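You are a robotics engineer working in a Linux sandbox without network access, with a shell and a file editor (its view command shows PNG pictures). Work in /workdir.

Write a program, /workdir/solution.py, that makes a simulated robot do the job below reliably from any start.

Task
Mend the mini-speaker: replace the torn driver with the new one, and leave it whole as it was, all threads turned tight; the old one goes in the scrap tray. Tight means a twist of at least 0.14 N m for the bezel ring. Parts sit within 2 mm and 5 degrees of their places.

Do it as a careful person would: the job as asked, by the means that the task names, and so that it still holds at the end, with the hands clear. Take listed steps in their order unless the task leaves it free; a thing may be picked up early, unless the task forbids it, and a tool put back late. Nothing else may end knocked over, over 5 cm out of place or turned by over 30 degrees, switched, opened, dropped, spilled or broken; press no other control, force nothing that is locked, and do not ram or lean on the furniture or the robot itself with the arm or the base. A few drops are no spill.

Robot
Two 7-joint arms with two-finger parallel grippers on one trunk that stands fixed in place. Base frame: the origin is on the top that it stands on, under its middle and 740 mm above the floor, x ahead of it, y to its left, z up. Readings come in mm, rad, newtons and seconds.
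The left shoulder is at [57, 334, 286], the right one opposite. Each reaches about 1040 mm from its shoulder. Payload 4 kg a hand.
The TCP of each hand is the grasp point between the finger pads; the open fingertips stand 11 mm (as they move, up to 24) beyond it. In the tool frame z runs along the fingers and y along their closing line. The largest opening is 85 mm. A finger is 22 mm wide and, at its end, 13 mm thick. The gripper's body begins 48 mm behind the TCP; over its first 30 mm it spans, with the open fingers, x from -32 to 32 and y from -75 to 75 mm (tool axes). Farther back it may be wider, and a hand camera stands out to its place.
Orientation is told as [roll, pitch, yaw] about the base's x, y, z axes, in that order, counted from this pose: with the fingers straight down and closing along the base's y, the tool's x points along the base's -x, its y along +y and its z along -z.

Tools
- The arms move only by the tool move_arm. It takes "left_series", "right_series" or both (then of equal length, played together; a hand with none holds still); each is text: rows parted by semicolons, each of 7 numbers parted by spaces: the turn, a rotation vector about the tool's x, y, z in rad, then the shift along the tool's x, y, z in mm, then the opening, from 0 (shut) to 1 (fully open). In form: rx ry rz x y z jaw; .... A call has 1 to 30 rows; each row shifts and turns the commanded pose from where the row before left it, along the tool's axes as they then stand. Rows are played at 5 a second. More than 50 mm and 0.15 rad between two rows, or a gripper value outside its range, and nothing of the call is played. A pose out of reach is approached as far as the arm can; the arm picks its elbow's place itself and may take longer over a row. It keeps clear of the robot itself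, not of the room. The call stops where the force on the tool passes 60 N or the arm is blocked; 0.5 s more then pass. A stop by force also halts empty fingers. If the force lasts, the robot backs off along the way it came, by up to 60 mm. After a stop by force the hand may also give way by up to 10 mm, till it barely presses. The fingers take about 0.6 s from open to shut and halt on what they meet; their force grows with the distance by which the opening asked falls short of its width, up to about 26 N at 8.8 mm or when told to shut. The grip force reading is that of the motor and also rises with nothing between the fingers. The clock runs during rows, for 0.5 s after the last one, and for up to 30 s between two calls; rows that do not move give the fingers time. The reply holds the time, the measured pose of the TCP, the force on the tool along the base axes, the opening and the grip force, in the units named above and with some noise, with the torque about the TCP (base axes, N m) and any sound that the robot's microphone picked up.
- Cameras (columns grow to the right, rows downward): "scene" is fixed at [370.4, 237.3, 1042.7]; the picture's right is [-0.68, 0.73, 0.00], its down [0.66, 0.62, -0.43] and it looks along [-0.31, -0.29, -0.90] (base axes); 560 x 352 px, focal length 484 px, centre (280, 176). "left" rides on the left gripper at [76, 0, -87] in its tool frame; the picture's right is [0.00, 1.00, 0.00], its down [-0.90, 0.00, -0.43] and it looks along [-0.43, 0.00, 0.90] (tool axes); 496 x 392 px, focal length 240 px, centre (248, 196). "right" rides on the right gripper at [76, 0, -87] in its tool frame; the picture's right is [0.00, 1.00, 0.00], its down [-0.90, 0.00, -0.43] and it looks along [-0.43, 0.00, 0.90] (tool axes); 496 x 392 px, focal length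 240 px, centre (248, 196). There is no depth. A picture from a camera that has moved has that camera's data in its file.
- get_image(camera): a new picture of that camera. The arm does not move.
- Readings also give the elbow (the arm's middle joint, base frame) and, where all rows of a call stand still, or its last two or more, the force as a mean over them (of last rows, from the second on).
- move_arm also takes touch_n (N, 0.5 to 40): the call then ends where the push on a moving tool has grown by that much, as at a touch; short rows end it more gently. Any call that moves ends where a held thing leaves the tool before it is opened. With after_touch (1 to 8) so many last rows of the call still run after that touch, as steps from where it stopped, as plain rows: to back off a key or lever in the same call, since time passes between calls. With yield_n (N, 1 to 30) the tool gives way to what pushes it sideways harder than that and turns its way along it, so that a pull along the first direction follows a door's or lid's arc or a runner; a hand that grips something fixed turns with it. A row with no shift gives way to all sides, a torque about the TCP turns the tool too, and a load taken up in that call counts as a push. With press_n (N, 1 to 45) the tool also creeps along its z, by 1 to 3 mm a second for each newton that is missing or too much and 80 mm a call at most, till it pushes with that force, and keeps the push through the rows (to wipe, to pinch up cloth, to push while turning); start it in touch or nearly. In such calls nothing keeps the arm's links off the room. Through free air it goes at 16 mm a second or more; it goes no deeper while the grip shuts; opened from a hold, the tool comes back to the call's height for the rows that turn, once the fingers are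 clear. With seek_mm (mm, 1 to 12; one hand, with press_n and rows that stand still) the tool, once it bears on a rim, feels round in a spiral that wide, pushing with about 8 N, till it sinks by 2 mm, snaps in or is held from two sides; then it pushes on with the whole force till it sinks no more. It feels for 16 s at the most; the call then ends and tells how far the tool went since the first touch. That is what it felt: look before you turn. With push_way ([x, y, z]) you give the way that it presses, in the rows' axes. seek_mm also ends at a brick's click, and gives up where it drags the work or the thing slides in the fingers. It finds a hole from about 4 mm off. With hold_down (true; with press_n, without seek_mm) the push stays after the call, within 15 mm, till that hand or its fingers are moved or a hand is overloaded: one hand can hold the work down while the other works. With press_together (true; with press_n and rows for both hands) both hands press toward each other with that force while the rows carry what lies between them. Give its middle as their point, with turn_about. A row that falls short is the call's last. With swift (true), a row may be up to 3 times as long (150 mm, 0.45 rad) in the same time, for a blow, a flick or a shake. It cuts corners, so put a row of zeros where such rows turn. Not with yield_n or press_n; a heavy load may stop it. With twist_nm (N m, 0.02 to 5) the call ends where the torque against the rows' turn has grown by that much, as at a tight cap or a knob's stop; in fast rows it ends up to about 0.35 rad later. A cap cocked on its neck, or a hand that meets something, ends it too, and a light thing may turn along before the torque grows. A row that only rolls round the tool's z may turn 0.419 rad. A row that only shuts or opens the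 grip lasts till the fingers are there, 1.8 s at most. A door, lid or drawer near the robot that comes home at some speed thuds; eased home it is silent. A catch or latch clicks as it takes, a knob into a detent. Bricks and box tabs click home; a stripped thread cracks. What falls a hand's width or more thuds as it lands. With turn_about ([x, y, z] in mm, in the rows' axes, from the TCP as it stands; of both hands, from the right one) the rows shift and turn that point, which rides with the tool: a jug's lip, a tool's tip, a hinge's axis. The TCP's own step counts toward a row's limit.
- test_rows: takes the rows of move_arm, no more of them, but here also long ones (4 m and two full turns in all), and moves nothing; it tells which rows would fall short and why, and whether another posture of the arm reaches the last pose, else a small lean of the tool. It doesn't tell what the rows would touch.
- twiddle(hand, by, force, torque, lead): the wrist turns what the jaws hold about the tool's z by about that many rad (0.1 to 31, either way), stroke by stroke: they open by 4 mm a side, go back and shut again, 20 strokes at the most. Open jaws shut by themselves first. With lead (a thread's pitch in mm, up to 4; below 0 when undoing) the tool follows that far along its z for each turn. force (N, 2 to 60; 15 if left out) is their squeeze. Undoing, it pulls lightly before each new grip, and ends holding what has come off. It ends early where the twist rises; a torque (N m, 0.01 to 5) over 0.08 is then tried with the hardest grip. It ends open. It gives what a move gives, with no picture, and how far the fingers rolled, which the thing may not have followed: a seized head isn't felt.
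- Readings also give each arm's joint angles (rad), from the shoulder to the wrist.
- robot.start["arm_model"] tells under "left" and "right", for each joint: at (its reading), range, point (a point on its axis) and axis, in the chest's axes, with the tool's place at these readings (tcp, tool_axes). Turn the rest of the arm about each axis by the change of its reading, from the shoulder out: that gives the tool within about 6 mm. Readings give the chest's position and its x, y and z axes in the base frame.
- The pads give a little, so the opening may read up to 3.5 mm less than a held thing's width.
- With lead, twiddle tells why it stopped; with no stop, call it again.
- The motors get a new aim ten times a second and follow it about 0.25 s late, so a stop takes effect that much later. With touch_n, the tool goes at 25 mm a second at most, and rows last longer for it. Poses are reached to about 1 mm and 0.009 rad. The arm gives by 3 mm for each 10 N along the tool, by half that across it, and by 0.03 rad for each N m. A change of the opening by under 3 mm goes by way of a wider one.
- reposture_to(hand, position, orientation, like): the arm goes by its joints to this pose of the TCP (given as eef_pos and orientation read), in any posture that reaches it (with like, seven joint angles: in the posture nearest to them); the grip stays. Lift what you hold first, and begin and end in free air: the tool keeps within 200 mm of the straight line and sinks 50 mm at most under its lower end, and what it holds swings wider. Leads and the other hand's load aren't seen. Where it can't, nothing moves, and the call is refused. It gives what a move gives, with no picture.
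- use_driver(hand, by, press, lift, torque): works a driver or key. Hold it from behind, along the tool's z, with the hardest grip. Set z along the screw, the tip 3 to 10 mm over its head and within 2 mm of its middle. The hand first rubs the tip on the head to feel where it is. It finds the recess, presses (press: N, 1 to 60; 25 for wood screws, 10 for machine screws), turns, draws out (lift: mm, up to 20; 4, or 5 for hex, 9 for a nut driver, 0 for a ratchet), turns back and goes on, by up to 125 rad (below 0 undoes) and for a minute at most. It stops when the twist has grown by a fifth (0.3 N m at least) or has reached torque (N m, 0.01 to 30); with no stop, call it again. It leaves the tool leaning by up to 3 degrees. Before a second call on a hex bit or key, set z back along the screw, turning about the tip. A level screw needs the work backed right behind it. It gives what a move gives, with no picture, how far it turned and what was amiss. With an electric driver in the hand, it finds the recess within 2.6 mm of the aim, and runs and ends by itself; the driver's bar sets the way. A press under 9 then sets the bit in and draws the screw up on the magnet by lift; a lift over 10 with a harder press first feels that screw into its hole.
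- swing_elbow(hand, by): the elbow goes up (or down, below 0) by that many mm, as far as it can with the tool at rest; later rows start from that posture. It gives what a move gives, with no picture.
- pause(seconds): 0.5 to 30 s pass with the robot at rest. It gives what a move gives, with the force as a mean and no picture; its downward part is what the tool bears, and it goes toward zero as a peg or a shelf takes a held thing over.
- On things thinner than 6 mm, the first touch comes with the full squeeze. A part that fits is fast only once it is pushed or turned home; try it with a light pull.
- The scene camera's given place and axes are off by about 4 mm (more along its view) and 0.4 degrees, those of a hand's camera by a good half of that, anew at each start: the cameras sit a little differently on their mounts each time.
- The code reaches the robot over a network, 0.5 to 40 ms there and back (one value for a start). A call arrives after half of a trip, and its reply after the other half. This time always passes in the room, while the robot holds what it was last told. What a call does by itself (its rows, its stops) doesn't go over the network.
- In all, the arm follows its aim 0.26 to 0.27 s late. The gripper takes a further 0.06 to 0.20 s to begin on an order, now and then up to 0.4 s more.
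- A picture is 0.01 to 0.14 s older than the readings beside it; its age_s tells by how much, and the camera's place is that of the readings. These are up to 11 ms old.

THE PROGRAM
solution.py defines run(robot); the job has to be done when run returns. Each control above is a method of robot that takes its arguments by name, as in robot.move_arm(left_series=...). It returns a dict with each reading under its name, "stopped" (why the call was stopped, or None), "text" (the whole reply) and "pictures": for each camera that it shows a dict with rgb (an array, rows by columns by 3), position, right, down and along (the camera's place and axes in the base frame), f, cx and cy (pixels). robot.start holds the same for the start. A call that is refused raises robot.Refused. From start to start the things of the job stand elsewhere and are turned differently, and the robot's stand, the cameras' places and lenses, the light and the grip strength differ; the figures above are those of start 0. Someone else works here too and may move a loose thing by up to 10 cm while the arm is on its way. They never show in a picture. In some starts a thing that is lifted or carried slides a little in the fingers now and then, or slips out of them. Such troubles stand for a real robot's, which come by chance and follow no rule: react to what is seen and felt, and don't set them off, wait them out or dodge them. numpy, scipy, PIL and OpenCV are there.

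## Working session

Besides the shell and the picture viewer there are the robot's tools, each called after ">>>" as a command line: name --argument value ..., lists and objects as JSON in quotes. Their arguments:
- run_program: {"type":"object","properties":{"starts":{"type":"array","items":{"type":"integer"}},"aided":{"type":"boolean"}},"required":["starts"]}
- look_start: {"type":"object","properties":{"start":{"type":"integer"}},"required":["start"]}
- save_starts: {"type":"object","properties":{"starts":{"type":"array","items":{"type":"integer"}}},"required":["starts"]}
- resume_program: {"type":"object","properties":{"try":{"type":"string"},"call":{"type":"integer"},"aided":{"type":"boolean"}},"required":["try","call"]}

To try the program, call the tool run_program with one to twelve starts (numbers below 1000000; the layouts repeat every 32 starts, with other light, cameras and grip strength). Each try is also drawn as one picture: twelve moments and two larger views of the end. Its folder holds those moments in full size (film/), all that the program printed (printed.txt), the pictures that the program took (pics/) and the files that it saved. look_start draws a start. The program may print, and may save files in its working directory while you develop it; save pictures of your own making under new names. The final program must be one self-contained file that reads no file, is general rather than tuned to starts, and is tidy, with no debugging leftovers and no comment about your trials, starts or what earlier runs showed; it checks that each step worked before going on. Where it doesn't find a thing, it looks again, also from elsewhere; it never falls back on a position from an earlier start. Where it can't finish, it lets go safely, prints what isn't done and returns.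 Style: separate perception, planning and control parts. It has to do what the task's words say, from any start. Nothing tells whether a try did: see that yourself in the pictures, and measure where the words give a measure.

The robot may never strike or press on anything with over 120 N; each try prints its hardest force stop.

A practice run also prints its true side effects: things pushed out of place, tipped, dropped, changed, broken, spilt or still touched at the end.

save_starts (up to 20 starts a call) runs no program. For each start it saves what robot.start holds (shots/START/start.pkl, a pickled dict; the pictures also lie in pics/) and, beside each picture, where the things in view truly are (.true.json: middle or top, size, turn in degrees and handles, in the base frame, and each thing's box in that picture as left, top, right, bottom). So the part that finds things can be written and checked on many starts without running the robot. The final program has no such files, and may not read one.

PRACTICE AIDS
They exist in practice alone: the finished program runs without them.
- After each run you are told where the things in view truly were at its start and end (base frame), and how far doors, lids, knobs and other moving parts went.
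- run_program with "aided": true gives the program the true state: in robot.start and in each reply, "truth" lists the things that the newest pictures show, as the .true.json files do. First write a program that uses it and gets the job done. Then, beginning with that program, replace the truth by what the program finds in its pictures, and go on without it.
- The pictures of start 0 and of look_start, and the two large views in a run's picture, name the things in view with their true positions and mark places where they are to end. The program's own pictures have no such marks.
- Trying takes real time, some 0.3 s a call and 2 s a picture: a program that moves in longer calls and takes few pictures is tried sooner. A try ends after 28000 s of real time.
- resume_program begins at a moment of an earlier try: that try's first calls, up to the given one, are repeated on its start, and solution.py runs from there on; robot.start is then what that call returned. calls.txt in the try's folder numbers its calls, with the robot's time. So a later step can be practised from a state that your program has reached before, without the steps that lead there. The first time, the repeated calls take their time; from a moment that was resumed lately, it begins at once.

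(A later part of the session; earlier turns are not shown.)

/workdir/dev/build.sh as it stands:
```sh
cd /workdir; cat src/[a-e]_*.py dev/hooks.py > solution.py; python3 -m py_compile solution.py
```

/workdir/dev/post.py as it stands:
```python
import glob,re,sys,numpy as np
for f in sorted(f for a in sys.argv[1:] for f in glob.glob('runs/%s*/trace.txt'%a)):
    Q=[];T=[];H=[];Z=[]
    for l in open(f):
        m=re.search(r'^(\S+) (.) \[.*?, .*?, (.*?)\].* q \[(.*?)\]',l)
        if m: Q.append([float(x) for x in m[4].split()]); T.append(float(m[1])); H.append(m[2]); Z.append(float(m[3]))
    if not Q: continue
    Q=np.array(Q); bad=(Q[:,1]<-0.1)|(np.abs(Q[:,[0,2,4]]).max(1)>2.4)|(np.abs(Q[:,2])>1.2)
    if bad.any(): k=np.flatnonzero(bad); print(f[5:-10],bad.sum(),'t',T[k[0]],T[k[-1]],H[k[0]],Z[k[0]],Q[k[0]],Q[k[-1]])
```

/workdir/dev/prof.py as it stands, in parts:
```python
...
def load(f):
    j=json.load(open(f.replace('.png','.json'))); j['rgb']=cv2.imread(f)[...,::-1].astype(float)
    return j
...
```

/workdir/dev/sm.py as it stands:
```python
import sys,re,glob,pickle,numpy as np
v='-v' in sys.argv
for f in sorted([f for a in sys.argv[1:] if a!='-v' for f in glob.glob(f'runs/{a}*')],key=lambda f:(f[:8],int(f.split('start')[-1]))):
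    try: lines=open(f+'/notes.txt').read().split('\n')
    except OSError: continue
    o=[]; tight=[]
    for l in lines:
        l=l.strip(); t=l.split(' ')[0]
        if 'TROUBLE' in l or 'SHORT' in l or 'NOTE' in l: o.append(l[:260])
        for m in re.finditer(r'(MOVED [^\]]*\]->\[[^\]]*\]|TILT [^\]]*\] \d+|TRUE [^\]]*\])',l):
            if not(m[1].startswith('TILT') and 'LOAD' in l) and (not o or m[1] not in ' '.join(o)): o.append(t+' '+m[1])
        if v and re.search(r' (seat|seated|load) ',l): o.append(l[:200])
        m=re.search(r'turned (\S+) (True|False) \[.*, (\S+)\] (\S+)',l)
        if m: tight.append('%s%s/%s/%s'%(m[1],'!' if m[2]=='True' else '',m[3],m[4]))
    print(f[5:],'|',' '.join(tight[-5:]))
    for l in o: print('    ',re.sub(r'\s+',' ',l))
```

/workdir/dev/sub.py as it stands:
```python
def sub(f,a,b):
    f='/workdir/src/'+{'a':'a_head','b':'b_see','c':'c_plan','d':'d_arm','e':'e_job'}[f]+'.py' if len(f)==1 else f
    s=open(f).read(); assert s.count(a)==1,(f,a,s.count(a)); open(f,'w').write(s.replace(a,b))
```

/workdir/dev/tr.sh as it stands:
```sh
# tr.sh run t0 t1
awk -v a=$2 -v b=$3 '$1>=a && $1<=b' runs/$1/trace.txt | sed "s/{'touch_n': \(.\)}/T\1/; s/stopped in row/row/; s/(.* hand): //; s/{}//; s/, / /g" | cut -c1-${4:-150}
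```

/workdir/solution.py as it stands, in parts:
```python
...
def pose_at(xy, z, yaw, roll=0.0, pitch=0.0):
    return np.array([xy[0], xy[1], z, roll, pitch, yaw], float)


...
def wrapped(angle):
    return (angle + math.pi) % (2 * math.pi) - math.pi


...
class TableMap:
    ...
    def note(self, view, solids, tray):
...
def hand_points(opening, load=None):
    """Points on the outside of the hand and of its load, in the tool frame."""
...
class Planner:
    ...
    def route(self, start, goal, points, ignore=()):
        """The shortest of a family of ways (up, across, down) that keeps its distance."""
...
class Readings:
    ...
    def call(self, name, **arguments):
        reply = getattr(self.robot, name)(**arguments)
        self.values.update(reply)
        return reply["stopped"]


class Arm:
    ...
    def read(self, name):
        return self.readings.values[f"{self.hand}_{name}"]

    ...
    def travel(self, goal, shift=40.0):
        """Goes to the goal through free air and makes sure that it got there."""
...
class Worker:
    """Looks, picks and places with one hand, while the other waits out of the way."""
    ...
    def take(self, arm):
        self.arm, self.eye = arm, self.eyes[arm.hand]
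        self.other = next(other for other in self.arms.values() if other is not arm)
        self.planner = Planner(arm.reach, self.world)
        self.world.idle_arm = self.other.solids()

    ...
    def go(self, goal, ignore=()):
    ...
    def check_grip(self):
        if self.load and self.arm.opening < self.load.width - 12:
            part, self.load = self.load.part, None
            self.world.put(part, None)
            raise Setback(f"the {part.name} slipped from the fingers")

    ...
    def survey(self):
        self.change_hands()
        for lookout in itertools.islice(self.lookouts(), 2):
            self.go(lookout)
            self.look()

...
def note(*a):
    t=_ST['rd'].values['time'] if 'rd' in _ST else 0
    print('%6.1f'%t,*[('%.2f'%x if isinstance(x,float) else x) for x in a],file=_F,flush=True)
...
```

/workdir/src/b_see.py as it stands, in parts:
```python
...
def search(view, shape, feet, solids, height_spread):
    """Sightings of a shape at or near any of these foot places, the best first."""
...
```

```bash
cd /workdir; python3 dev/post.py 039 038 037 036 035 027; grep -n "" runs/039_start18/trace.txt | awk -F'[: ]' '$2>=225 && $2<=275' | sed "s/{'touch_n': \(.\)}/T\1/; s/stopped in row/row/; s/(.* hand): //; s/{}//; s/, / /g" | cut -c1-170; cat runs/039_start18/printed.txt
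```

```text
027_start1 341 t 17.9 460.0 r 195.9 [-0.7 -0.7 -1.6  2.  -0.7  1.2 -0.9] [-1.5 -0.2 -2.6  2.  -0.1  0.9  2.9]
027_start6 11 t 41.8 85.1 l 124.4 [ 0.5  0.7 -1.3  2.2  0.8  0.9  1.2] [ 0.5  0.8 -1.3  2.2  1.   0.9  1.5]
037_start8 1 t 3.0 3.0 r 420.4 [ 2.2 -0.2  1.8  1.4  0.2  1.7  1.3] [ 2.2 -0.2  1.8  1.4  0.2  1.7  1.3]
038_start4 8 t 1168.2 1356.1 l 315.9 [-0.4  0.5 -1.3  1.7 -0.   1.5  2. ] [-0.4  0.5 -1.3  1.7  0.   1.5  1.9]
039_start18 81 t 260.4 340.4 l 314.8 [ 2.7 -0.8  1.4  1.8  0.3  1.5  1.5] [ 3.1 -0.9  1.7  2.3  1.1  1.   1. ]
168:225.9 l [179.7 -149.3 27.9] [0.0 -0.002 2.793] F [-0.9 -0.7 0.0] M 0.02 w 47.0 el 578 q [ 1.5  0.8  0.3  1.7 -0.4  0.7 -0.7] T3  
169:227.3 l [178.9 -149.9 23.0] [0.001 -0.002 2.793] F [0.0 -0.7 0.9] M 0.03 w 47.0 el 574 q [ 1.5  0.8  0.3  1.7 -0.4  0.7 -0.7] T3 row 2 the force on the tool changed b
170:228.2 l [178.9 -149.8 23.0] [0.001 -0.002 2.793] F [0.0 0.4 0.9] M 0.03 w 57.5 el 574 q [ 1.5  0.8  0.3  1.7 -0.4  0.7 -0.7]   
171:229.2 l [179.9 -149.4 28.1] [0.001 -0.002 2.793] F [0.3 0.0 -0.5] M 0.04 w 57.5 el 578 q [ 1.5  0.8  0.3  1.7 -0.4  0.7 -0.7]   
172:230.1 l [179.1 -150.3 32.1] [0.001 -0.002 2.793] F [-0.1 0.9 0.4] M -0.03 w 57.5 el 580 q [ 1.5  0.8  0.3  1.7 -0.4  0.7 -0.7]   
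173:231.1 l [177.8 -150.5 73.2] [0.001 0.0 2.793] F [0.1 0.1 0.2] M 0.0 w 57.5 el 599 q [ 1.6  0.7  0.4  1.7 -0.3  0.8 -0.7]   
174:231.8 l [177.9 -150.5 73.4] [0.001 -0.002 2.793] F [0.3 -0.1 0.3] M 0.01 w 57.5 el 599 q [ 1.6  0.7  0.4  1.7 -0.3  0.8 -0.7]   
175:233.2 l [178.0 -150.5 73.4] [0.001 -0.002 2.793] F [-0.1 0.0 0.5] M -0.01 w 63.4 el 599 q [ 1.6  0.7  0.4  1.7 -0.3  0.8 -0.7]   
176:234.0 l [176.9 -150.5 102.6] [0.004 0.0 2.791] F [0.3 -0.7 0.5] M 0.01 w 63.4 el 612 q [ 1.6  0.7  0.4  1.6 -0.3  0.9 -0.7]   
177:235.3 l [113.4 -69.5 128.9] [-0.003 0.0 2.442] F [0.2 0.1 0.0] M -0.01 w 63.4 el 662 q [ 1.7  0.5  0.3  1.9 -0.2  0.8 -0.5]   
178:236.0 l [113.7 -69.7 128.8] [-0.003 -0.001 2.444] F [-0.6 0.3 -0.3] M 0.0 w 63.4 el 662 q [ 1.7  0.5  0.3  1.9 -0.2  0.8 -0.5]   
179:237.6 l [109.4 -71.9 126.8] [-0.003 -0.001 2.442] F [-0.8 -0.2 -0.8] M -0.02 w 63.4 el 661 q [ 1.7  0.5  0.3  1.9 -0.2  0.8 -0.6]   
180:240.0 l [108.0 -72.6 82.0] [0.004 -0.005 2.443] F [0.9 -0.1 0.4] M -0.01 w 63.4 el 642 q [ 1.7  0.6  0.3  2.  -0.3  0.7 -0.5] T5  
181:241.0 l [108.7 -73.4 77.4] [0.004 -0.005 2.443] F [-0.1 -0.1 -0.3] M 0.0 w 63.4 el 641 q [ 1.6  0.6  0.3  2.  -0.3  0.6 -0.5] T4  
182:241.7 l [109.9 -71.4 77.7] [0.005 -0.005 2.443] F [1.1 0.6 -0.4] M 0.0 w 63.4 el 639 q [ 1.6  0.6  0.3  2.  -0.3  0.6 -0.5] T4  
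183:242.5 l [110.2 -71.7 77.7] [-0.002 0.007 2.444] F [-0.4 -0.4 -0.4] M 0.01 w 63.4 el 639 q [ 1.7  0.6  0.3  2.  -0.3  0.6 -0.5] T4  
184:243.2 l [110.2 -71.6 77.5] [-0.002 0.007 2.444] F [0.3 0.1 0.8] M 0.02 w 63.4 el 639 q [ 1.7  0.6  0.3  2.  -0.3  0.6 -0.5] T4  
185:243.9 l [109.5 -72.3 77.4] [-0.003 -0.002 2.443] F [0.2 -0.8 -0.2] M 0.01 w 63.4 el 641 q [ 1.7  0.6  0.3  2.  -0.3  0.6 -0.5] T4  
186:245.4 l [109.6 -72.3 77.4] [-0.003 -0.002 2.443] F [-0.3 0.1 0.2] M -0.02 w 46.7 el 641 q [ 1.7  0.6  0.3  2.  -0.3  0.6 -0.5]   
187:246.4 l [108.6 -72.7 81.6] [-0.003 -0.002 2.443] F [0.5 0.0 -0.7] M -0.02 w 46.7 el 640 q [ 1.7  0.6  0.3  2.  -0.3  0.7 -0.5]   
188:247.3 l [108.3 -72.0 87.1] [0.006 -0.005 2.443] F [0.2 -1.0 -0.8] M 0.0 w 46.7 el 646 q [ 1.7  0.5  0.3  2.  -0.3  0.7 -0.5]   
189:248.3 l [108.7 -73.4 92.7] [0.0 -0.002 2.445] F [0.1 0.6 -0.5] M 0.01 w 46.7 el 647 q [ 1.7  0.5  0.3  2.  -0.2  0.7 -0.5]   
190:249.2 l [109.2 -71.6 96.9] [-0.001 -0.002 2.445] F [-0.1 -0.2 -0.7] M 0.02 w 46.7 el 646 q [ 1.7  0.5  0.3  2.  -0.2  0.7 -0.5]   
191:251.1 l [109.4 -70.7 128.6] [0.0 0.002 2.443] F [0.4 -0.7 -1.5] M 0.01 w 46.7 el 660 q [ 1.7  0.5  0.3  1.9 -0.2  0.8 -0.5]   
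192:253.3 l [121.5 144.4 126.1] [-0.127 -0.098 2.793] F [0.8 -1.1 -1.3] M 0.01 w 46.7 el 699 q [ 1.7  0.2  0.5  2.4 -0.1  0.7 -0.7]   
193:254.1 l [122.7 139.4 120.9] [-0.127 -0.098 2.791] F [-0.7 0.0 -0.8] M 0.01 w 46.7 el 697 q [ 1.7  0.2  0.5  2.4 -0.1  0.7 -0.7]   
194:254.8 l [122.6 139.4 121.0] [-0.127 -0.098 2.793] F [0.3 -0.3 0.1] M 0.02 w 46.7 el 697 q [ 1.7  0.2  0.5  2.4 -0.1  0.7 -0.7]   
195:256.1 l [122.5 137.4 130.2] [-0.127 -0.098 2.791] F [-0.2 -1.2 -0.4] M 0.01 w 46.7 el 700 q [ 1.7  0.2  0.5  2.4 -0.1  0.7 -0.7]   
196:260.4 l [252.0 108.2 314.8] [0.005 0.504 0.307] F [0.0 -0.2 0.1] M -0.01 w 46.7 el 583 q [ 2.7 -0.8  1.4  1.8  0.3  1.5  1.5]   
197:261.2 l [252.2 108.1 315.2] [0.004 0.502 0.309] F [-0.4 0.4 -0.7] M 0.0 w 46.7 el 584 q [ 2.7 -0.8  1.4  1.8  0.3  1.5  1.5]   
198:265.0 l [147.6 144.7 165.0] [0.183 0.152 0.051] F [0.2 -0.8 0.0] M -0.01 w 46.7 el 640 q [ 3.1 -0.6  1.6  2.3  0.5  1.1  1.3]   
199:265.7 l [148.2 143.8 163.7] [0.176 0.148 0.05] F [0.3 -0.2 -0.3] M 0.0 w 46.7 el 633 q [ 3.1 -0.6  1.6  2.3  0.5  1.1  1.3]   
200:266.6 l [148.1 143.7 163.5] [0.167 0.143 0.049] F [-1.1 0.2 -0.5] M 0.04 w 46.7 el 636 q [ 3.1 -0.6  1.6  2.3  0.5  1.1  1.3]   
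201:267.4 l [148.7 143.2 174.2] [0.167 0.145 0.051] F [-0.7 0.5 -0.9] M 0.02 w 46.7 el 637 q [ 3.  -0.6  1.5  2.3  0.5  1.1  1.3]   
202:268.1 l [148.6 143.3 173.9] [0.168 0.143 0.05] F [0.1 0.4 -1.1] M 0.03 w 46.7 el 637 q [ 3.  -0.6  1.5  2.3  0.5  1.1  1.3]   
203:270.2 l [145.7 144.4 168.7] [0.178 0.133 0.046] F [-0.1 0.4 -0.8] M 0.0 w 46.7 el 643 q [ 3.1 -0.6  1.6  2.3  0.5  1.1  1.3]   
204:270.9 l [145.6 144.4 167.4] [0.173 0.129 0.046] F [-0.1 -0.8 -0.5] M -0.01 w 46.7 el 643 q [ 3.1 -0.6  1.6  2.3  0.5  1.1  1.3]   
205:271.7 l [145.7 143.1 167.0] [0.173 0.129 0.046] F [0.5 -0.1 -1.0] M 0.01 w 46.7 el 644 q [ 3.1 -0.6  1.6  2.3  0.5  1.1  1.3]   
206:272.4 l [145.3 144.3 177.1] [0.171 0.129 0.047] F [0.9 0.7 -0.5] M 0.0 w 46.7 el 644 q [ 3.  -0.6  1.5  2.3  0.5  1.1  1.3]   
207:273.2 l [145.2 144.2 177.1] [0.173 0.129 0.045] F [0.7 0.9 -0.3] M 0.01 w 46.7 el 644 q [ 3.  -0.6  1.6  2.3  0.5  1.1  1.3]   
Stopped: the left arm cannot reach where it should. Not done: scrap the torn driver; fit the new driver; fit the mesh cap; fit the bezel ring; screw the bezel ring tight.
```

```bash
cd /workdir/dev; cat > p1.py <<'EOF'
from sub import sub
sub('c','''    def unwrap(self, pose, last_joint):''','''    def posture(self, pose):
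        """Roughly the joint angles of the usual posture, with the elbow up, at an upright pose."""
        bearing = self.bearing(pose)
        return [-self.side * bearing, 0.4, 0.0, 1.8, 0.0, 1.0,
                math.pi - self.side * (pose[5] - bearing)]

    def unwrap(self, pose, last_joint):''')
sub('d','''    def solids(self):
        pose, elbow''','''    @property
    def is_tangled(self):
        """Whether the shoulder has flipped over, or a joint is wound up near to its limit."""
        joints = np.array(self.read("joint angles"))
        return joints[1] < -0.15 or np.abs(joints[[0, 2, 4]]).max() > 2.7

    def solids(self):
        pose, elbow''')
sub('d','''    def nudge(self, goal, **options):''','''    def reposture(self, goal):
        """Goes by the joints to an upright pose in free air, into the usual posture."""
        with suppress(self.readings.robot.Refused):
            self.readings.call("reposture_to", hand=self.hand, position=goal[:3].tolist(),
                               orientation=[0.0, 0.0, float(wrapped(goal[5]))],
                               like=[float(angle) for angle in self.reach.posture(goal)])

    def nudge(self, goal, **options):''')
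sub('e','''    def change_hands(self):
        side = self.arm.reach.side
        self.go(pose_at((420.0, 300.0 * side), 420.0, side * math.pi / 2))
        self.take(self.other)
''','''    def parking_pose(self):
        side = self.arm.reach.side
        return pose_at((420.0, 300.0 * side), 420.0, side * math.pi / 2)

    def change_hands(self):
        self.go(self.parking_pose())
        self.take(self.other)
''')
sub('e','''    def go(self, goal, ignore=()):
        arm = self.arm
        points = hand_points(arm.opening, self.load)
        for pose in self.planner.route(arm.pose, goal, points, ignore):
            arm.travel(pose, 30.0 if self.load else 40.0)
            self.check_grip()
        if arm.read("elbow")[2] < 430:
            arm.readings.call("swing_elbow", hand=arm.hand, by=120)
''','''    def go(self, goal, ignore=()):
        """Goes to a pose by a free way, and keeps the arm in a good posture."""
        arm = self.arm
        if arm.is_tangled:
            with suppress(Setback):
                self.follow_route(self.parking_pose(), ignore)
            note("NOTE tangled", arm.pose, arm.read("joint angles"))
            if arm.pose[2] > self.parking_pose()[2] - 40:
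                arm.reposture(self.parking_pose())
            note("NOTE untangled", arm.pose, arm.read("joint angles"))
        self.follow_route(goal, ignore)
        if arm.read("elbow")[2] < 430:
            arm.readings.call("swing_elbow", hand=arm.hand, by=120)

    def follow_route(self, goal, ignore):
        arm = self.arm
        points = hand_points(arm.opening, self.load)
        for pose in self.planner.route(arm.pose, goal, points, ignore):
            arm.travel(pose, 30.0 if self.load else 40.0)
            self.check_grip()
''')
EOF
python3 p1.py; cd ..; sh dev/build.sh; cat >> solution.py <<'EOF'

def _run(robot):
    w=Worker(robot); w.survey()
    for k in range(2):
        a=w.arm; s=a.reach.side
        note('NOTE hand',a.hand,a.read('joint angles'))
        g=pose_at((330,200*s),400,0.3*s,pitch=0.4); w.go(g)
        try:
            r=a.readings.call('reposture_to',hand=a.hand,position=g[:3].tolist(),orientation=g[3:].tolist(),like=[2.7,-0.8,1.4,1.8,0.3,1.5,1.5] if k==0 else [-0.7,-0.7,-1.6,2.,-0.7,1.2,0.9])
        except robot.Refused as e: note('NOTE refused',str(e))
        note('NOTE forced',a.read('joint angles'),a.is_tangled)
        with suppress(Setback): w.follow_route(pose_at((200,120*s),200,0.1*s),())
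        note('NOTE low',a.pose,a.read('joint angles'),a.is_tangled)
        w.go(pose_at((200,100*s),200,1.5*s))
        note('NOTE after',a.pose,a.read('joint angles'),a.is_tangled)
        w.change_hands()
EOF
```

```text
(no output)
```

>>> run_program --starts '[18,20]' --aided true

```text
start 18: the program ran to its end; ended at 56 s after 20 calls; force stops 0; side effects: none; picture: runs/040_start18/film.png
truly, at the start (base frame, mm): mini-speaker body middle [91.0, -70.0, 27.0], turned -94.0 degrees; new driver middle [42.0, -217.0, 14.0], turned -85.0 degrees; mesh cap middle [91.0, -70.0, 68.0], turned -94.0 degrees; bezel ring middle [91.0, -70.0, 61.0], turned -94.0 degrees; torn driver middle [91.0, -70.0, 53.0], turned -94.0 degrees; can scrap top [120.0, 160.0, 4.0], turned -90.0 degrees; lid middle [550.0, -430.0, 153.0], turned -70.0 degrees; leaflet middle [400.0, 6.0, 133.0], turned -90.0 degrees; penetrating oil can middle [550.0, -430.0, 81.0], turned -70.0 degrees
truly, at the end (base frame, mm): mini-speaker body middle [91.0, -70.0, 27.0], turned -94.0 degrees; new driver middle [42.0, -217.0, 14.0], turned -85.0 degrees; mesh cap middle [91.0, -70.0, 68.0], turned -94.0 degrees; bezel ring middle [91.0, -70.0, 61.0], turned -94.0 degrees; torn driver middle [91.0, -70.0, 53.0], turned -94.0 degrees; can scrap top [120.0, 160.0, 4.0], turned -90.0 degrees; lid middle [550.0, -430.0, 153.0], turned -70.0 degrees; cross screwdriver middle [250.0, 419.0, 101.0], turned -90.0 degrees; electric cross screwdriver middle [249.0, 502.0, 159.0], turned -90.0 degrees; glue bottle middle [550.0, 370.0, 88.0], turned -90.0 degrees; penetrating oil can middle [550.0, -430.0, 81.0], turned -70.0 degrees; leaflet middle [400.0, 6.0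, 133.0], turned -90.0 degrees

start 20: the program crashed; ended at 24 s after 12 calls; force stops 0; side effects: none; picture: runs/040_start20/film.png
truly, at the start (base frame, mm): mini-speaker body middle [6.0, 189.0, 27.0], turned -78.0 degrees; new driver middle [222.0, -86.0, 14.0], turned 116.0 degrees; mesh cap middle [6.0, 189.0, 68.0], turned -78.0 degrees; bezel ring middle [6.0, 189.0, 61.0], turned -78.0 degrees; torn driver middle [6.0, 189.0, 53.0], turned -78.0 degrees; can scrap top [182.0, 121.0, 4.0], turned -38.0 degrees; leaflet middle [453.0, 134.0, 133.0], turned -80.0 degrees; cross screwdriver middle [250.0, 569.0, 101.0], turned -90.0 degrees; glue bottle middle [550.0, 520.0, 88.0], turned -90.0 degrees; electric cross screwdriver middle [249.0, 653.0, 159.0], turned -90.0 degrees; scrap tray middle [182.0, 121.0, 14.0], turned -38.0 degrees; lid middle [550.0, -280.0, 153.0], turned -70.0 degrees; penetrating oil can middle [550.0, -280.0, 81.0], turned -70.0 degrees
truly, at the end (base frame, mm): mini-speaker body middle [6.0, 189.0, 27.0], turned -78.0 degrees; new driver middle [222.0, -86.0, 14.0], turned 116.0 degrees; mesh cap middle [6.0, 189.0, 68.0], turned -78.0 degrees; bezel ring middle [6.0, 189.0, 61.0], turned -78.0 degrees; torn driver middle [6.0, 189.0, 53.0], turned -78.0 degrees; can scrap top [182.0, 121.0, 4.0], turned -38.0 degrees; leaflet middle [453.0, 134.0, 133.0], turned -80.0 degrees; lid middle [550.0, -280.0, 153.0], turned -70.0 degrees; glue bottle middle [550.0, 520.0, 88.0], turned -90.0 degrees
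Traceback (most recent call last):
  File "solution.py", line 1806, in run
    try: _run(robot)
         ~~~~^^^^^^^
  File "solution.py", line 1821, in _run
    w.go(pose_at((200,100*s),200,1.5*s))
    ~~~~^^^^^^^^^^^^^^^^^^^^^^^^^^^^^^^^
  File "solution.py", line 1246, in go
    self.follow_route(goal, ignore)
    ~~~~~~~~~~~~~~~~~^^^^^^^^^^^^^^
  File "solution.py", line 1254, in follow_route
    arm.travel(pose, 30.0 if self.load else 40.0)
    ~~~~~~~~~~^^^^^^^^^^^^^^^^^^^^^^^^^^^^^^^^^^^
  File "solution.py", line 1752, in _travel
    try: _tv(self,goal,*a)
         ~~~^^^^^^^^^^^^^^
  File "solution.py", line 1106, in travel
    raise Setback(f"the {self.hand} arm was stopped on its way")
<run_path>.Setback: the right arm was stopped on its way
```

```bash
cd /workdir; python3 dev/sm.py 040; grep -h reposture -A0 runs/040*/trace.txt; grep -h like runs/040*/trace.txt | cut -c1-400
```

```text
040_start18 | 
     16.3 NOTE hand left [0.281, 0.204, -0.239, 1.733, -0.311, 1.564, 2.377]
     25.0 NOTE forced [2.485, -0.747, 1.321, 1.443, 0.339, 1.916, 1.709] True
     27.1 NOTE low [202.1 118.8 199.8 0. -0. 0.11] [2.752, -0.463, 1.4, 2.251, 0.536, 1.045, 1.374] True
     29.8 NOTE tangled [417.6 301.7 420.3 0. 0.01 1.57] [2.112, -0.419, 1.51, 1.407, 0.415, 1.744, 1.042]
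     35.7 NOTE untangled [420.5 300. 420.3 0. -0. 1.57] [0.084, 0.117, 0.003, 1.372, 0.002, 1.655, 1.494]
     39.0 NOTE after [202.6 100.8 203.1 -0.01 0. 1.51] [0.546, 0.07, -0.49, 2.171, 0.045, 0.904, 0.574] False
     42.4 NOTE hand right [0.049, 0.113, -0.033, 1.374, 0.0, 1.655, 1.489]
     48.9 NOTE forced [-0.599, 0.518, -1.421, 1.388, 0.154, 1.848, 2.023] False
     51.1 NOTE low [ 198.1 -121.6 201.1 0. -0.01 -0.1 ] [-0.311, 0.18, -1.421, 2.21, 0.232, 0.913, 1.791] False
     53.6 NOTE after [202. -99.4 198.6 0. -0. -1.5] [0.136, 0.147, -0.965, 2.164, 0.155, 0.902, 0.443] False
     56.2 NOTE end th 0.00
040_start20 | 
     10.4 TRUE new driver [222. -86. 14.]
     15.9 NOTE hand right [0.489, 0.201, 0.005, 1.73, -0.342, 1.583, 2.424]
     22.2 NOTE forced [1.136, -0.147, 0.578, 1.426, -0.019, 1.894, 2.274] False
     23.1 TROUBLE the right arm was stopped on its way ['run', '_run', 'follow_route', '_travel', 'travel']
     23.1 NOTE low [ 265.6 -203.4 464.1 0.01 0.11 -0.29] [1.134, -0.148, 0.56, 1.475, -0.014, 1.852, 2.262] False
     24.0 TROUBLE the right arm was stopped on its way ['_run', 'go', 'follow_route', '_travel', 'travel']
     24.0 NOTE end th 0.00
25.0 l [329.9, 199.9, 399.8] [0.002, 0.4, 0.298] F [0.4, -0.4, 0.3] M 0.01 w 85.1 el 602 q [ 2.5 -0.7  1.3  1.4  0.3  1.9  1.7] {'hand': 'left', 'position': [330.0, 200.0, 400.0], 'orientation': [0.0, 0.4, 0.3], 'like': [2.7, -0.8, 1.4, 1.8, 0.3, 1.5, 1.5]}  
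35.7 l [420.5, 300.0, 420.3] [0.002, -0.001, 1.567] F [-0.4, 1.0, 0.4] M -0.02 w 85.1 el 703 q [0.1 0.1 0.  1.4 0.  1.7 1.5] {'hand': 'left', 'position': [420.0, 300.0, 420.0], 'orientation': [0.0, 0.0, 1.5707963267948966], 'like': [0.0957844226565747, 0.4, 0.0, 1.8, 0.0, 1.0, 1.4750119041383218]}  
48.9 r [330.4, -199.8, 399.9] [-0.001, 0.403, -0.3] F [0.6, 0.1, 0.3] M 0.03 w 85.1 el 653 q [-0.6  0.5 -1.4  1.4  0.2  1.8  2. ] {'hand': 'right', 'position': [330.0, -200.0, 400.0], 'orientation': [0.0, 0.4, -0.3], 'like': [-0.7, -0.7, -1.6, 2.0, -0.7, 1.2, 0.9]}  
22.2 r [267.3, -206.8, 478.5] [0.022, 0.11, -0.295] F [-0.3, -0.2, -0.2] M 0.01 w 85.2 el 702 q [ 1.1 -0.1  0.6  1.4 -0.   1.9  2.3] {'hand': 'right', 'position': [330.0, -200.0, 400.0], 'orientation': [0.0, 0.4, -0.3], 'like': [2.7, -0.8, 1.4, 1.8, 0.3, 1.5, 1.5]} stopped (right hand): the arm was blocked (upper arm on something outside); the  the right upper arm leant on something, up to 33 N / 
```

View /workdir/runs/040_start20/film.png

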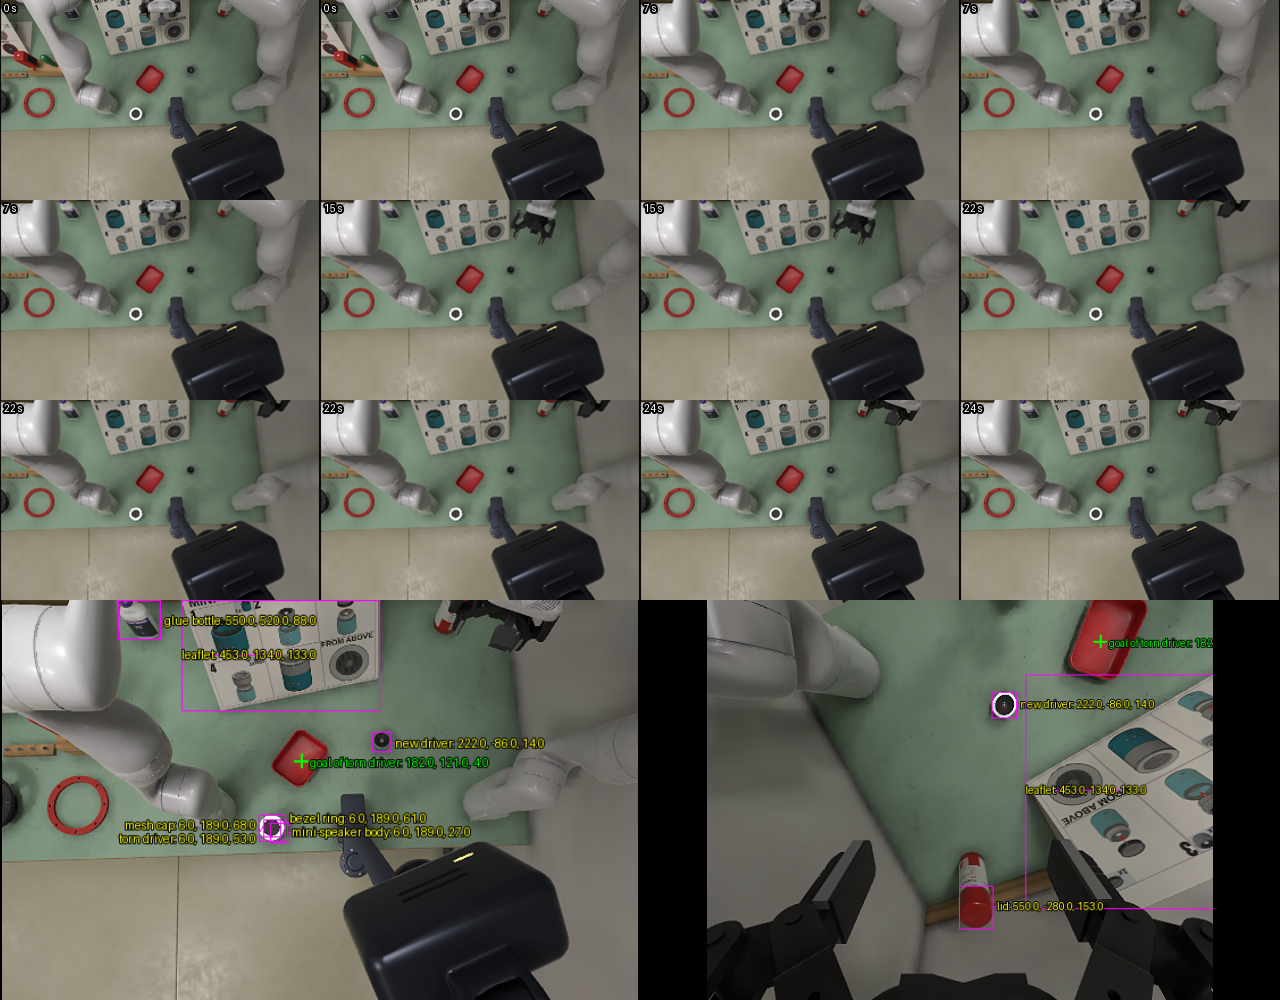

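```bash
cd /workdir; cut -c1-330 runs/040_start20/trace.txt
```

```text
6.6 l [419.4, 321.9, 404.4] [-0.007, 0.002, 2.121] F [-0.7, 0.0, 0.1] M 0.01 w 84.9 el 703 q [ 0.3  0.1  0.3  1.4 -0.   1.6  1. ] {}  
8.0 l [419.2, 299.8, 420.4] [-0.005, -0.004, 1.562] F [-0.5, 0.0, -0.3] M 0.01 w 84.9 el 705 q [ 0.3  0.1  0.2  1.4 -0.   1.6  1.5] {}  
9.7 r [248.6, 109.4, 315.5] [-0.001, 0.499, -0.304] F [-0.2, 0.2, -0.8] M 0.0 w 85.2 el 651 q [ 0.8  0.5 -0.1  1.3 -0.4  1.6  2. ] {}  
10.4 r [248.8, 109.3, 315.2] [-0.001, 0.499, -0.304] F [-0.6, 0.4, -0.5] M 0.0 w 85.2 el 651 q [ 0.8  0.5 -0.1  1.3 -0.4  1.6  2. ] {}  
15.2 r [253.0, -110.8, 316.5] [0.005, 0.501, -0.302] F [-0.1, -0.5, 0.4] M 0.0 w 85.2 el 698 q [ 0.5  0.2  0.   1.7 -0.3  1.6  2.4] {}  
15.9 r [252.5, -110.4, 316.1] [-0.002, 0.499, -0.297] F [0.1, -0.6, 0.0] M -0.04 w 85.2 el 698 q [ 0.5  0.2  0.   1.7 -0.3  1.6  2.4] {}  
19.1 r [329.5, -199.0, 401.5] [0.0, 0.407, -0.302] F [-0.5, 0.7, 0.6] M -0.03 w 85.2 el 696 q [ 0.4  0.2  0.2  1.4 -0.2  1.9  2.6] {}  
22.2 r [267.3, -206.8, 478.5] [0.022, 0.11, -0.295] F [-0.3, -0.2, -0.2] M 0.01 w 85.2 el 702 q [ 1.1 -0.1  0.6  1.4 -0.   1.9  2.3] {'hand': 'right', 'position': [330.0, -200.0, 400.0], 'orientation': [0.0, 0.4, -0.3], 'like': [2.7, -0.8, 1.4, 1.8, 0.3, 1.5, 1.5]} stopped (right hand): the arm was blocked (upper arm on somethin
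23.1 r [265.6, -203.4, 464.1] [0.012, 0.11, -0.293] F [0.1, -0.2, 0.0] M 0.01 w 85.2 el 699 q [ 1.1 -0.1  0.6  1.5 -0.   1.9  2.3] {} stopped in row 2 (right hand): the arm was blocked; the commanded pose is now th the right upper arm leant on something, up to 47 N / hardest press of base, trunk or arm so far: 38 N / stops so fa
24.0 r [263.2, -195.6, 444.7] [-0.002, 0.101, -0.381] F [1.2, 0.3, 0.5] M 0.01 w 85.2 el 703 q [ 1.1 -0.2  0.5  1.5 -0.   1.8  2.1] {} stopped in row 2 (right hand): the arm was blocked (upper arm on something outsi the right upper arm leant on something, up to 59 N / hardest press of base, trunk or arm so far: 55 N / stops so f
```

```bash
cd /workdir; ls shots | tr '\n' ' '; ls shots/20 shots/20/pics 2>/dev/null; python3 - <<'EOF'
import json,glob,os
for s in range(32):
    T={}
    for f in glob.glob(f'shots/{s}/**/*.true.json',recursive=True):
        d=json.load(open(f))
        for t in (d if isinstance(d,list) else d.get('things',[])):
            T[t['name']]=t
    def p(n):
        t=T.get(n)
        return None if not t else [round(x) for x in (t.get('centre') or t.get('top'))[:2]]
    print(s,'spk',p('mini-speaker body'),'new',p('new driver'),'tray',p('can scrap') or p('scrap tray'),'oil',p('penetrating oil can'),'glue',p('glue bottle'),'leaf',p('leaflet'),'sd',p('cross screwdriver'))
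EOF
```

```text
0 1 10 11 12 13 14 15 16 17 18 19 2 20 21 22 23 24 25 26 27 28 29 3 30 31 4 5 6 7 8 9 shots/20:
pics
start.pkl

shots/20/pics:
000_left.json
000_left.png
000_left.true.json
000_right.json
000_right.png
000_right.true.json
000_scene.json
000_scene.png
000_scene.true.json
0 spk [116, 34] new [38, 110] tray [30, -160] oil None glue None leaf None sd None
1 spk [108, -10] new [7, 211] tray [30, -160] oil None glue None leaf None sd None
2 spk [152, -214] new [54, -155] tray [120, 110] oil [550, -480] glue None leaf [422, -28] sd None
3 spk [127, -137] new [214, -43] tray [120, 110] oil [550, -480] glue [550, 320] leaf [445, 13] sd None
4 spk [145, -67] new [88, 56] tray [18, -133] oil None glue None leaf None sd None
5 spk [101, -96] new [110, -213] tray [120, 110] oil [550, -480] glue None leaf [422, -56] sd None
6 spk [109, 17] new [116, -184] tray [70, 160] oil [500, -430] glue [500, 370] leaf [297, -112] sd [200, 419]
7 spk [133, -14] new [185, -131] tray [71, -194] oil [550, -480] glue [550, 320] leaf [393, -51] sd None
8 spk [149, -36] new [130, -205] tray [120, 110] oil [550, -480] glue [550, 320] leaf [418, -31] sd None
9 spk [95, -63] new [131, -156] tray [70, 160] oil [500, -430] glue None leaf [357, 58] sd None
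10 spk [29, -160] new [38, -84] tray [120, 160] oil [550, -430] glue None leaf [344, -1] sd None
11 spk [120, -103] new [28, -183] tray [120, 110] oil [550, -480] glue None leaf [404, -137] sd None
12 spk [88, -94] new [70, -200] tray [120, 110] oil [550, -480] glue [550, 320] leaf [329, -54] sd None
13 spk [55, -143] new [147, -126] tray [165, 10] oil [550, -430] glue None leaf [354, -32] sd None
14 spk [52, 196] new [83, 99] tray [210, 35] oil [550, -280] glue [550, 520] leaf [428, 950] sd [250, 569]
15 spk [21, -133] new [207, -151] tray [120, 110] oil [550, -480] glue None leaf [376, -189] sd None
16 spk [91, -180] new [203, -154] tray [120, 110] oil [550, -480] glue None leaf [403, -131] sd None
17 spk [14, -137] new [210, -251] tray [138, -104] oil [550, -480] glue None leaf [415, 0] sd None
18 spk [91, -70] new [42, -217] tray [120, 160] oil [550, -430] glue None leaf [400, 6] sd None
19 spk [12, -126] new [248, -244] tray [120, 110] oil [550, -480] glue None leaf [373, 39] sd None
20 spk [6, 189] new [222, -86] tray [182, 121] oil [550, -280] glue [550, 520] leaf [453, 134] sd [250, 569]
21 spk [205, -164] new [21, -218] tray [120, 110] oil [550, -480] glue None leaf [428, -89] sd None
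22 spk [100, 11] new [82, 175] tray [30, -160] oil None glue None leaf None sd None
23 spk [113, -10] new None tray [162, 137] oil [550, -280] glue [550, 520] leaf [413, 214] sd [250, 569]
24 spk [33, 123] new [114, 133] tray [30, -160] oil None glue None leaf None sd None
25 spk [86, 85] new [11, 210] tray [30, -160] oil None glue None leaf None sd None
26 spk None new [108, -46] tray [70, 160] oil [500, -430] glue None leaf [359, -95] sd None
27 spk None new [155, -85] tray [120, 110] oil [550, -480] glue None leaf [350, -96] sd None
28 spk [127, -28] new [30, -98] tray [70, 160] oil [500, -430] glue [500, 370] leaf [387, 56] sd None
29 spk [91, -92] new [43, -234] tray [70, 160] oil [500, -430] glue None leaf [346, -131] sd None
30 spk [120, -150] new [115, 9] tray [120, 160] oil [550, -430] glue None leaf [413, 24] sd None
31 spk [94, -169] new [183, -157] tray [120, 110] oil [550, -480] glue [550, 320] leaf [390, 51] sd None
```

```bash
cd /workdir; python3 - <<'EOF'
s=open('dev/sm.py').read()
s=s.replace('''m=re.search(r'turned (\\S+) (True|False) \\[.*, (\\S+)\\] (\\S+)',l)''','''m=re.search(r'turned (\\S+) (True|False) (\\S+) \\S+ (\\S+)',l)''')
open('dev/sm.py','w').write(s)
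EOF
python3 dev/sm.py 039; sh dev/build.sh
```

```text
039_start14 | -1.61/-0.01/2.20 -0.91!/0.00/1.29 -0.02!/0.02/1.29 0.01!/0.05/1.29 -0.01!/0.07/1.29
     54.6 MOVED mini-speaker body [ 52. 196. 27.]->[ 52. 167. 27.]
     617.2 NOTE holds 0.01 0.01 True 1.29
     625.6 NOTE end th 1.29
039_start18 | 1.30/-0.02/1.29 3.07/-0.06/4.35 4.36/-0.05/8.69 4.36/0.05/13.04 1.72/-0.01/14.71
     68.3 MOVED mini-speaker body [ 91. -70. 27.]->[110. -70. 27.]
     266.6 TROUBLE the left arm cannot reach where it should ['bring', 'lay_in_tray', 'go', '_travel', 'travel']
     266.6 SHORT [148.1 143.7 163.5 0.17 0.14 0.05] [123.67 151.33 131.18 0.23 0.07 0. ] [3.053, -0.604, 1.587, 2.297, 0.527, 1.093, 1.279] left hand would fall short: row 1 (row 1: joint 1 at its end (1 is at the shoulder); short by 40.0 mm and 0.1
     271.7 TROUBLE the left arm cannot reach where it should ['bring', 'lay_in_tray', 'go', '_travel', 'travel']
     271.7 SHORT [145.7 143.1 167. 0.17 0.13 0.05] [122.36 151.32 128.9 0.23 0.07 0. ] [3.06, -0.564, 1.595, 2.293, 0.501, 1.087, 1.3] left hand would fall short: row 1 (row 1: joint 1 at its end (1 is at the shoulder); short by 44.0 mm and 0.087 
     276.7 TROUBLE the left arm cannot reach where it should ['bring', 'lay_in_tray', 'go', '_travel', 'travel']
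     276.7 SHORT [143. 144.2 167.4 0.17 0.11 0.04] [122.36 151.32 121.97 0.23 0.07 0. ] [3.067, -0.464, 1.662, 2.304, 0.429, 1.035, 1.403] left hand would fall short: row 1 (row 1: joint 1 at its end (1 is at the shoulder); short by 49.0 mm and 0.0
     281.6 TROUBLE the left arm cannot reach where it should ['bring', 'lay_in_tray', 'go', '_travel', 'travel']
     281.6 SHORT [140.2 144.2 169.8 0.17 0.1 0.03] [122.36 151.32 121.97 0.23 0.07 0. ] [3.063, -0.436, 1.651, 2.307, 0.414, 1.03, 1.415] left hand would fall short: row 1 (row 1: joint 1 at its end (1 is at the shoulder); short by 50.0 mm and 0.07
     286.6 TROUBLE the left arm cannot reach where it should ['bring', 'lay_in_tray', 'go', '_travel', 'travel']
     286.6 SHORT [139. 144.9 170.4 0.17 0.1 0.03] [122.36 151.32 121.97 0.23 0.07 0. ] [3.058, -0.48, 1.602, 2.309, 0.449, 1.054, 1.351] left hand would fall short: row 1 (row 1: joint 1 at its end (1 is at the shoulder); short by 50.0 mm and 0.07
     291.4 TROUBLE the left arm cannot reach where it should ['bring', 'lay_in_tray', 'go', '_travel', 'travel']
     291.4 SHORT [138.3 145.6 170.9 0.17 0.09 0.03] [122.36 151.32 121.97 0.23 0.07 0. ] [3.061, -0.456, 1.613, 2.311, 0.435, 1.045, 1.374] left hand would fall short: row 1 (row 1: joint 1 at its end (1 is at the shoulder); short by 50.0 mm and 0.0
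     296.5 TROUBLE the left arm cannot reach where it should ['bring', 'lay_in_tray', 'go', '_travel', 'travel']
     296.5 SHORT [136. 146.8 172.1 0.18 0.09 0.03] [122.36 151.32 121.97 0.23 0.07 0. ] [3.068, -0.438, 1.613, 2.313, 0.422, 1.045, 1.375] left hand would fall short: row 1 (row 1: joint 1 at its end (1 is at the shoulder); short by 50.0 mm and 0.0
     301.2 TROUBLE the left arm cannot reach where it should ['bring', 'lay_in_tray', 'go', '_travel', 'travel']
     301.2 SHORT [135.5 146.2 173.1 0.17 0.08 0.03] [122.34 150.06 121.97 0.23 0.07 0. ] [3.053, -0.424, 1.604, 2.316, 0.414, 1.038, 1.386] left hand would fall short: row 1 (row 1: joint 1 at its end (1 is at the shoulder); short by 51.0 mm and 0.0
     305.9 TROUBLE the left arm cannot reach where it should ['bring', 'lay_in_tray', 'go', '_travel', 'travel']
     305.9 SHORT [135.8 145.3 175.4 0.17 0.07 0.02] [122.36 151.32 121.97 0.23 0.07 0. ] [3.061, -0.417, 1.602, 2.309, 0.412, 1.049, 1.389] left hand would fall short: row 1 (row 1: joint 1 at its end (1 is at the shoulder); short by 54.0 mm and 0.0
     310.7 TROUBLE the left arm cannot reach where it should ['bring', 'lay_in_tray', 'go', '_travel', 'travel']
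     310.7 SHORT [134.7 146.7 175.3 0.18 0.07 0.01] [122.36 151.32 121.97 0.23 0.07 0. ] [3.063, -0.363, 1.651, 2.309, 0.363, 1.028, 1.466] left hand would fall short: row 1 (row 1: joint 1 at its end (1 is at the shoulder); short by 54.0 mm and 0.0
     315.7 TROUBLE the left arm cannot reach where it should ['bring', 'lay_in_tray', 'go', '_travel', 'travel']
     315.7 SHORT [134. 146.8 175.3 0.18 0.07 0.02] [121.06 151.3 121.97 0.23 0.07 0. ] [3.063, -0.4, 1.614, 2.311, 0.394, 1.042, 1.41] left hand would fall short: row 1 (row 1: joint 1 at its end (1 is at the shoulder); short by 54.0 mm and 0.07 r
     321.1 TROUBLE the left arm cannot reach where it should ['lay_aside', 'set_down', 'go', '_travel', 'travel']
     321.1 SHORT [240.3 89.7 123.6 -0.01 -0.01 -0. ] [239.57 90. 58.4 0. -0. 0. ] [3.063, -0.819, 1.63, 2.274, 0.984, 1.072, 1.122] left hand would fall short: row 1 (row 1: joint 1 at its end (1 is at the shoulder); short by 63.0 mm and 0.0 
     340.4 TROUBLE the left arm cannot sink ['<module>', 'run', 'run', 'withdraw', 'feel_down']
     340.4 NOTE end th 15.43
```

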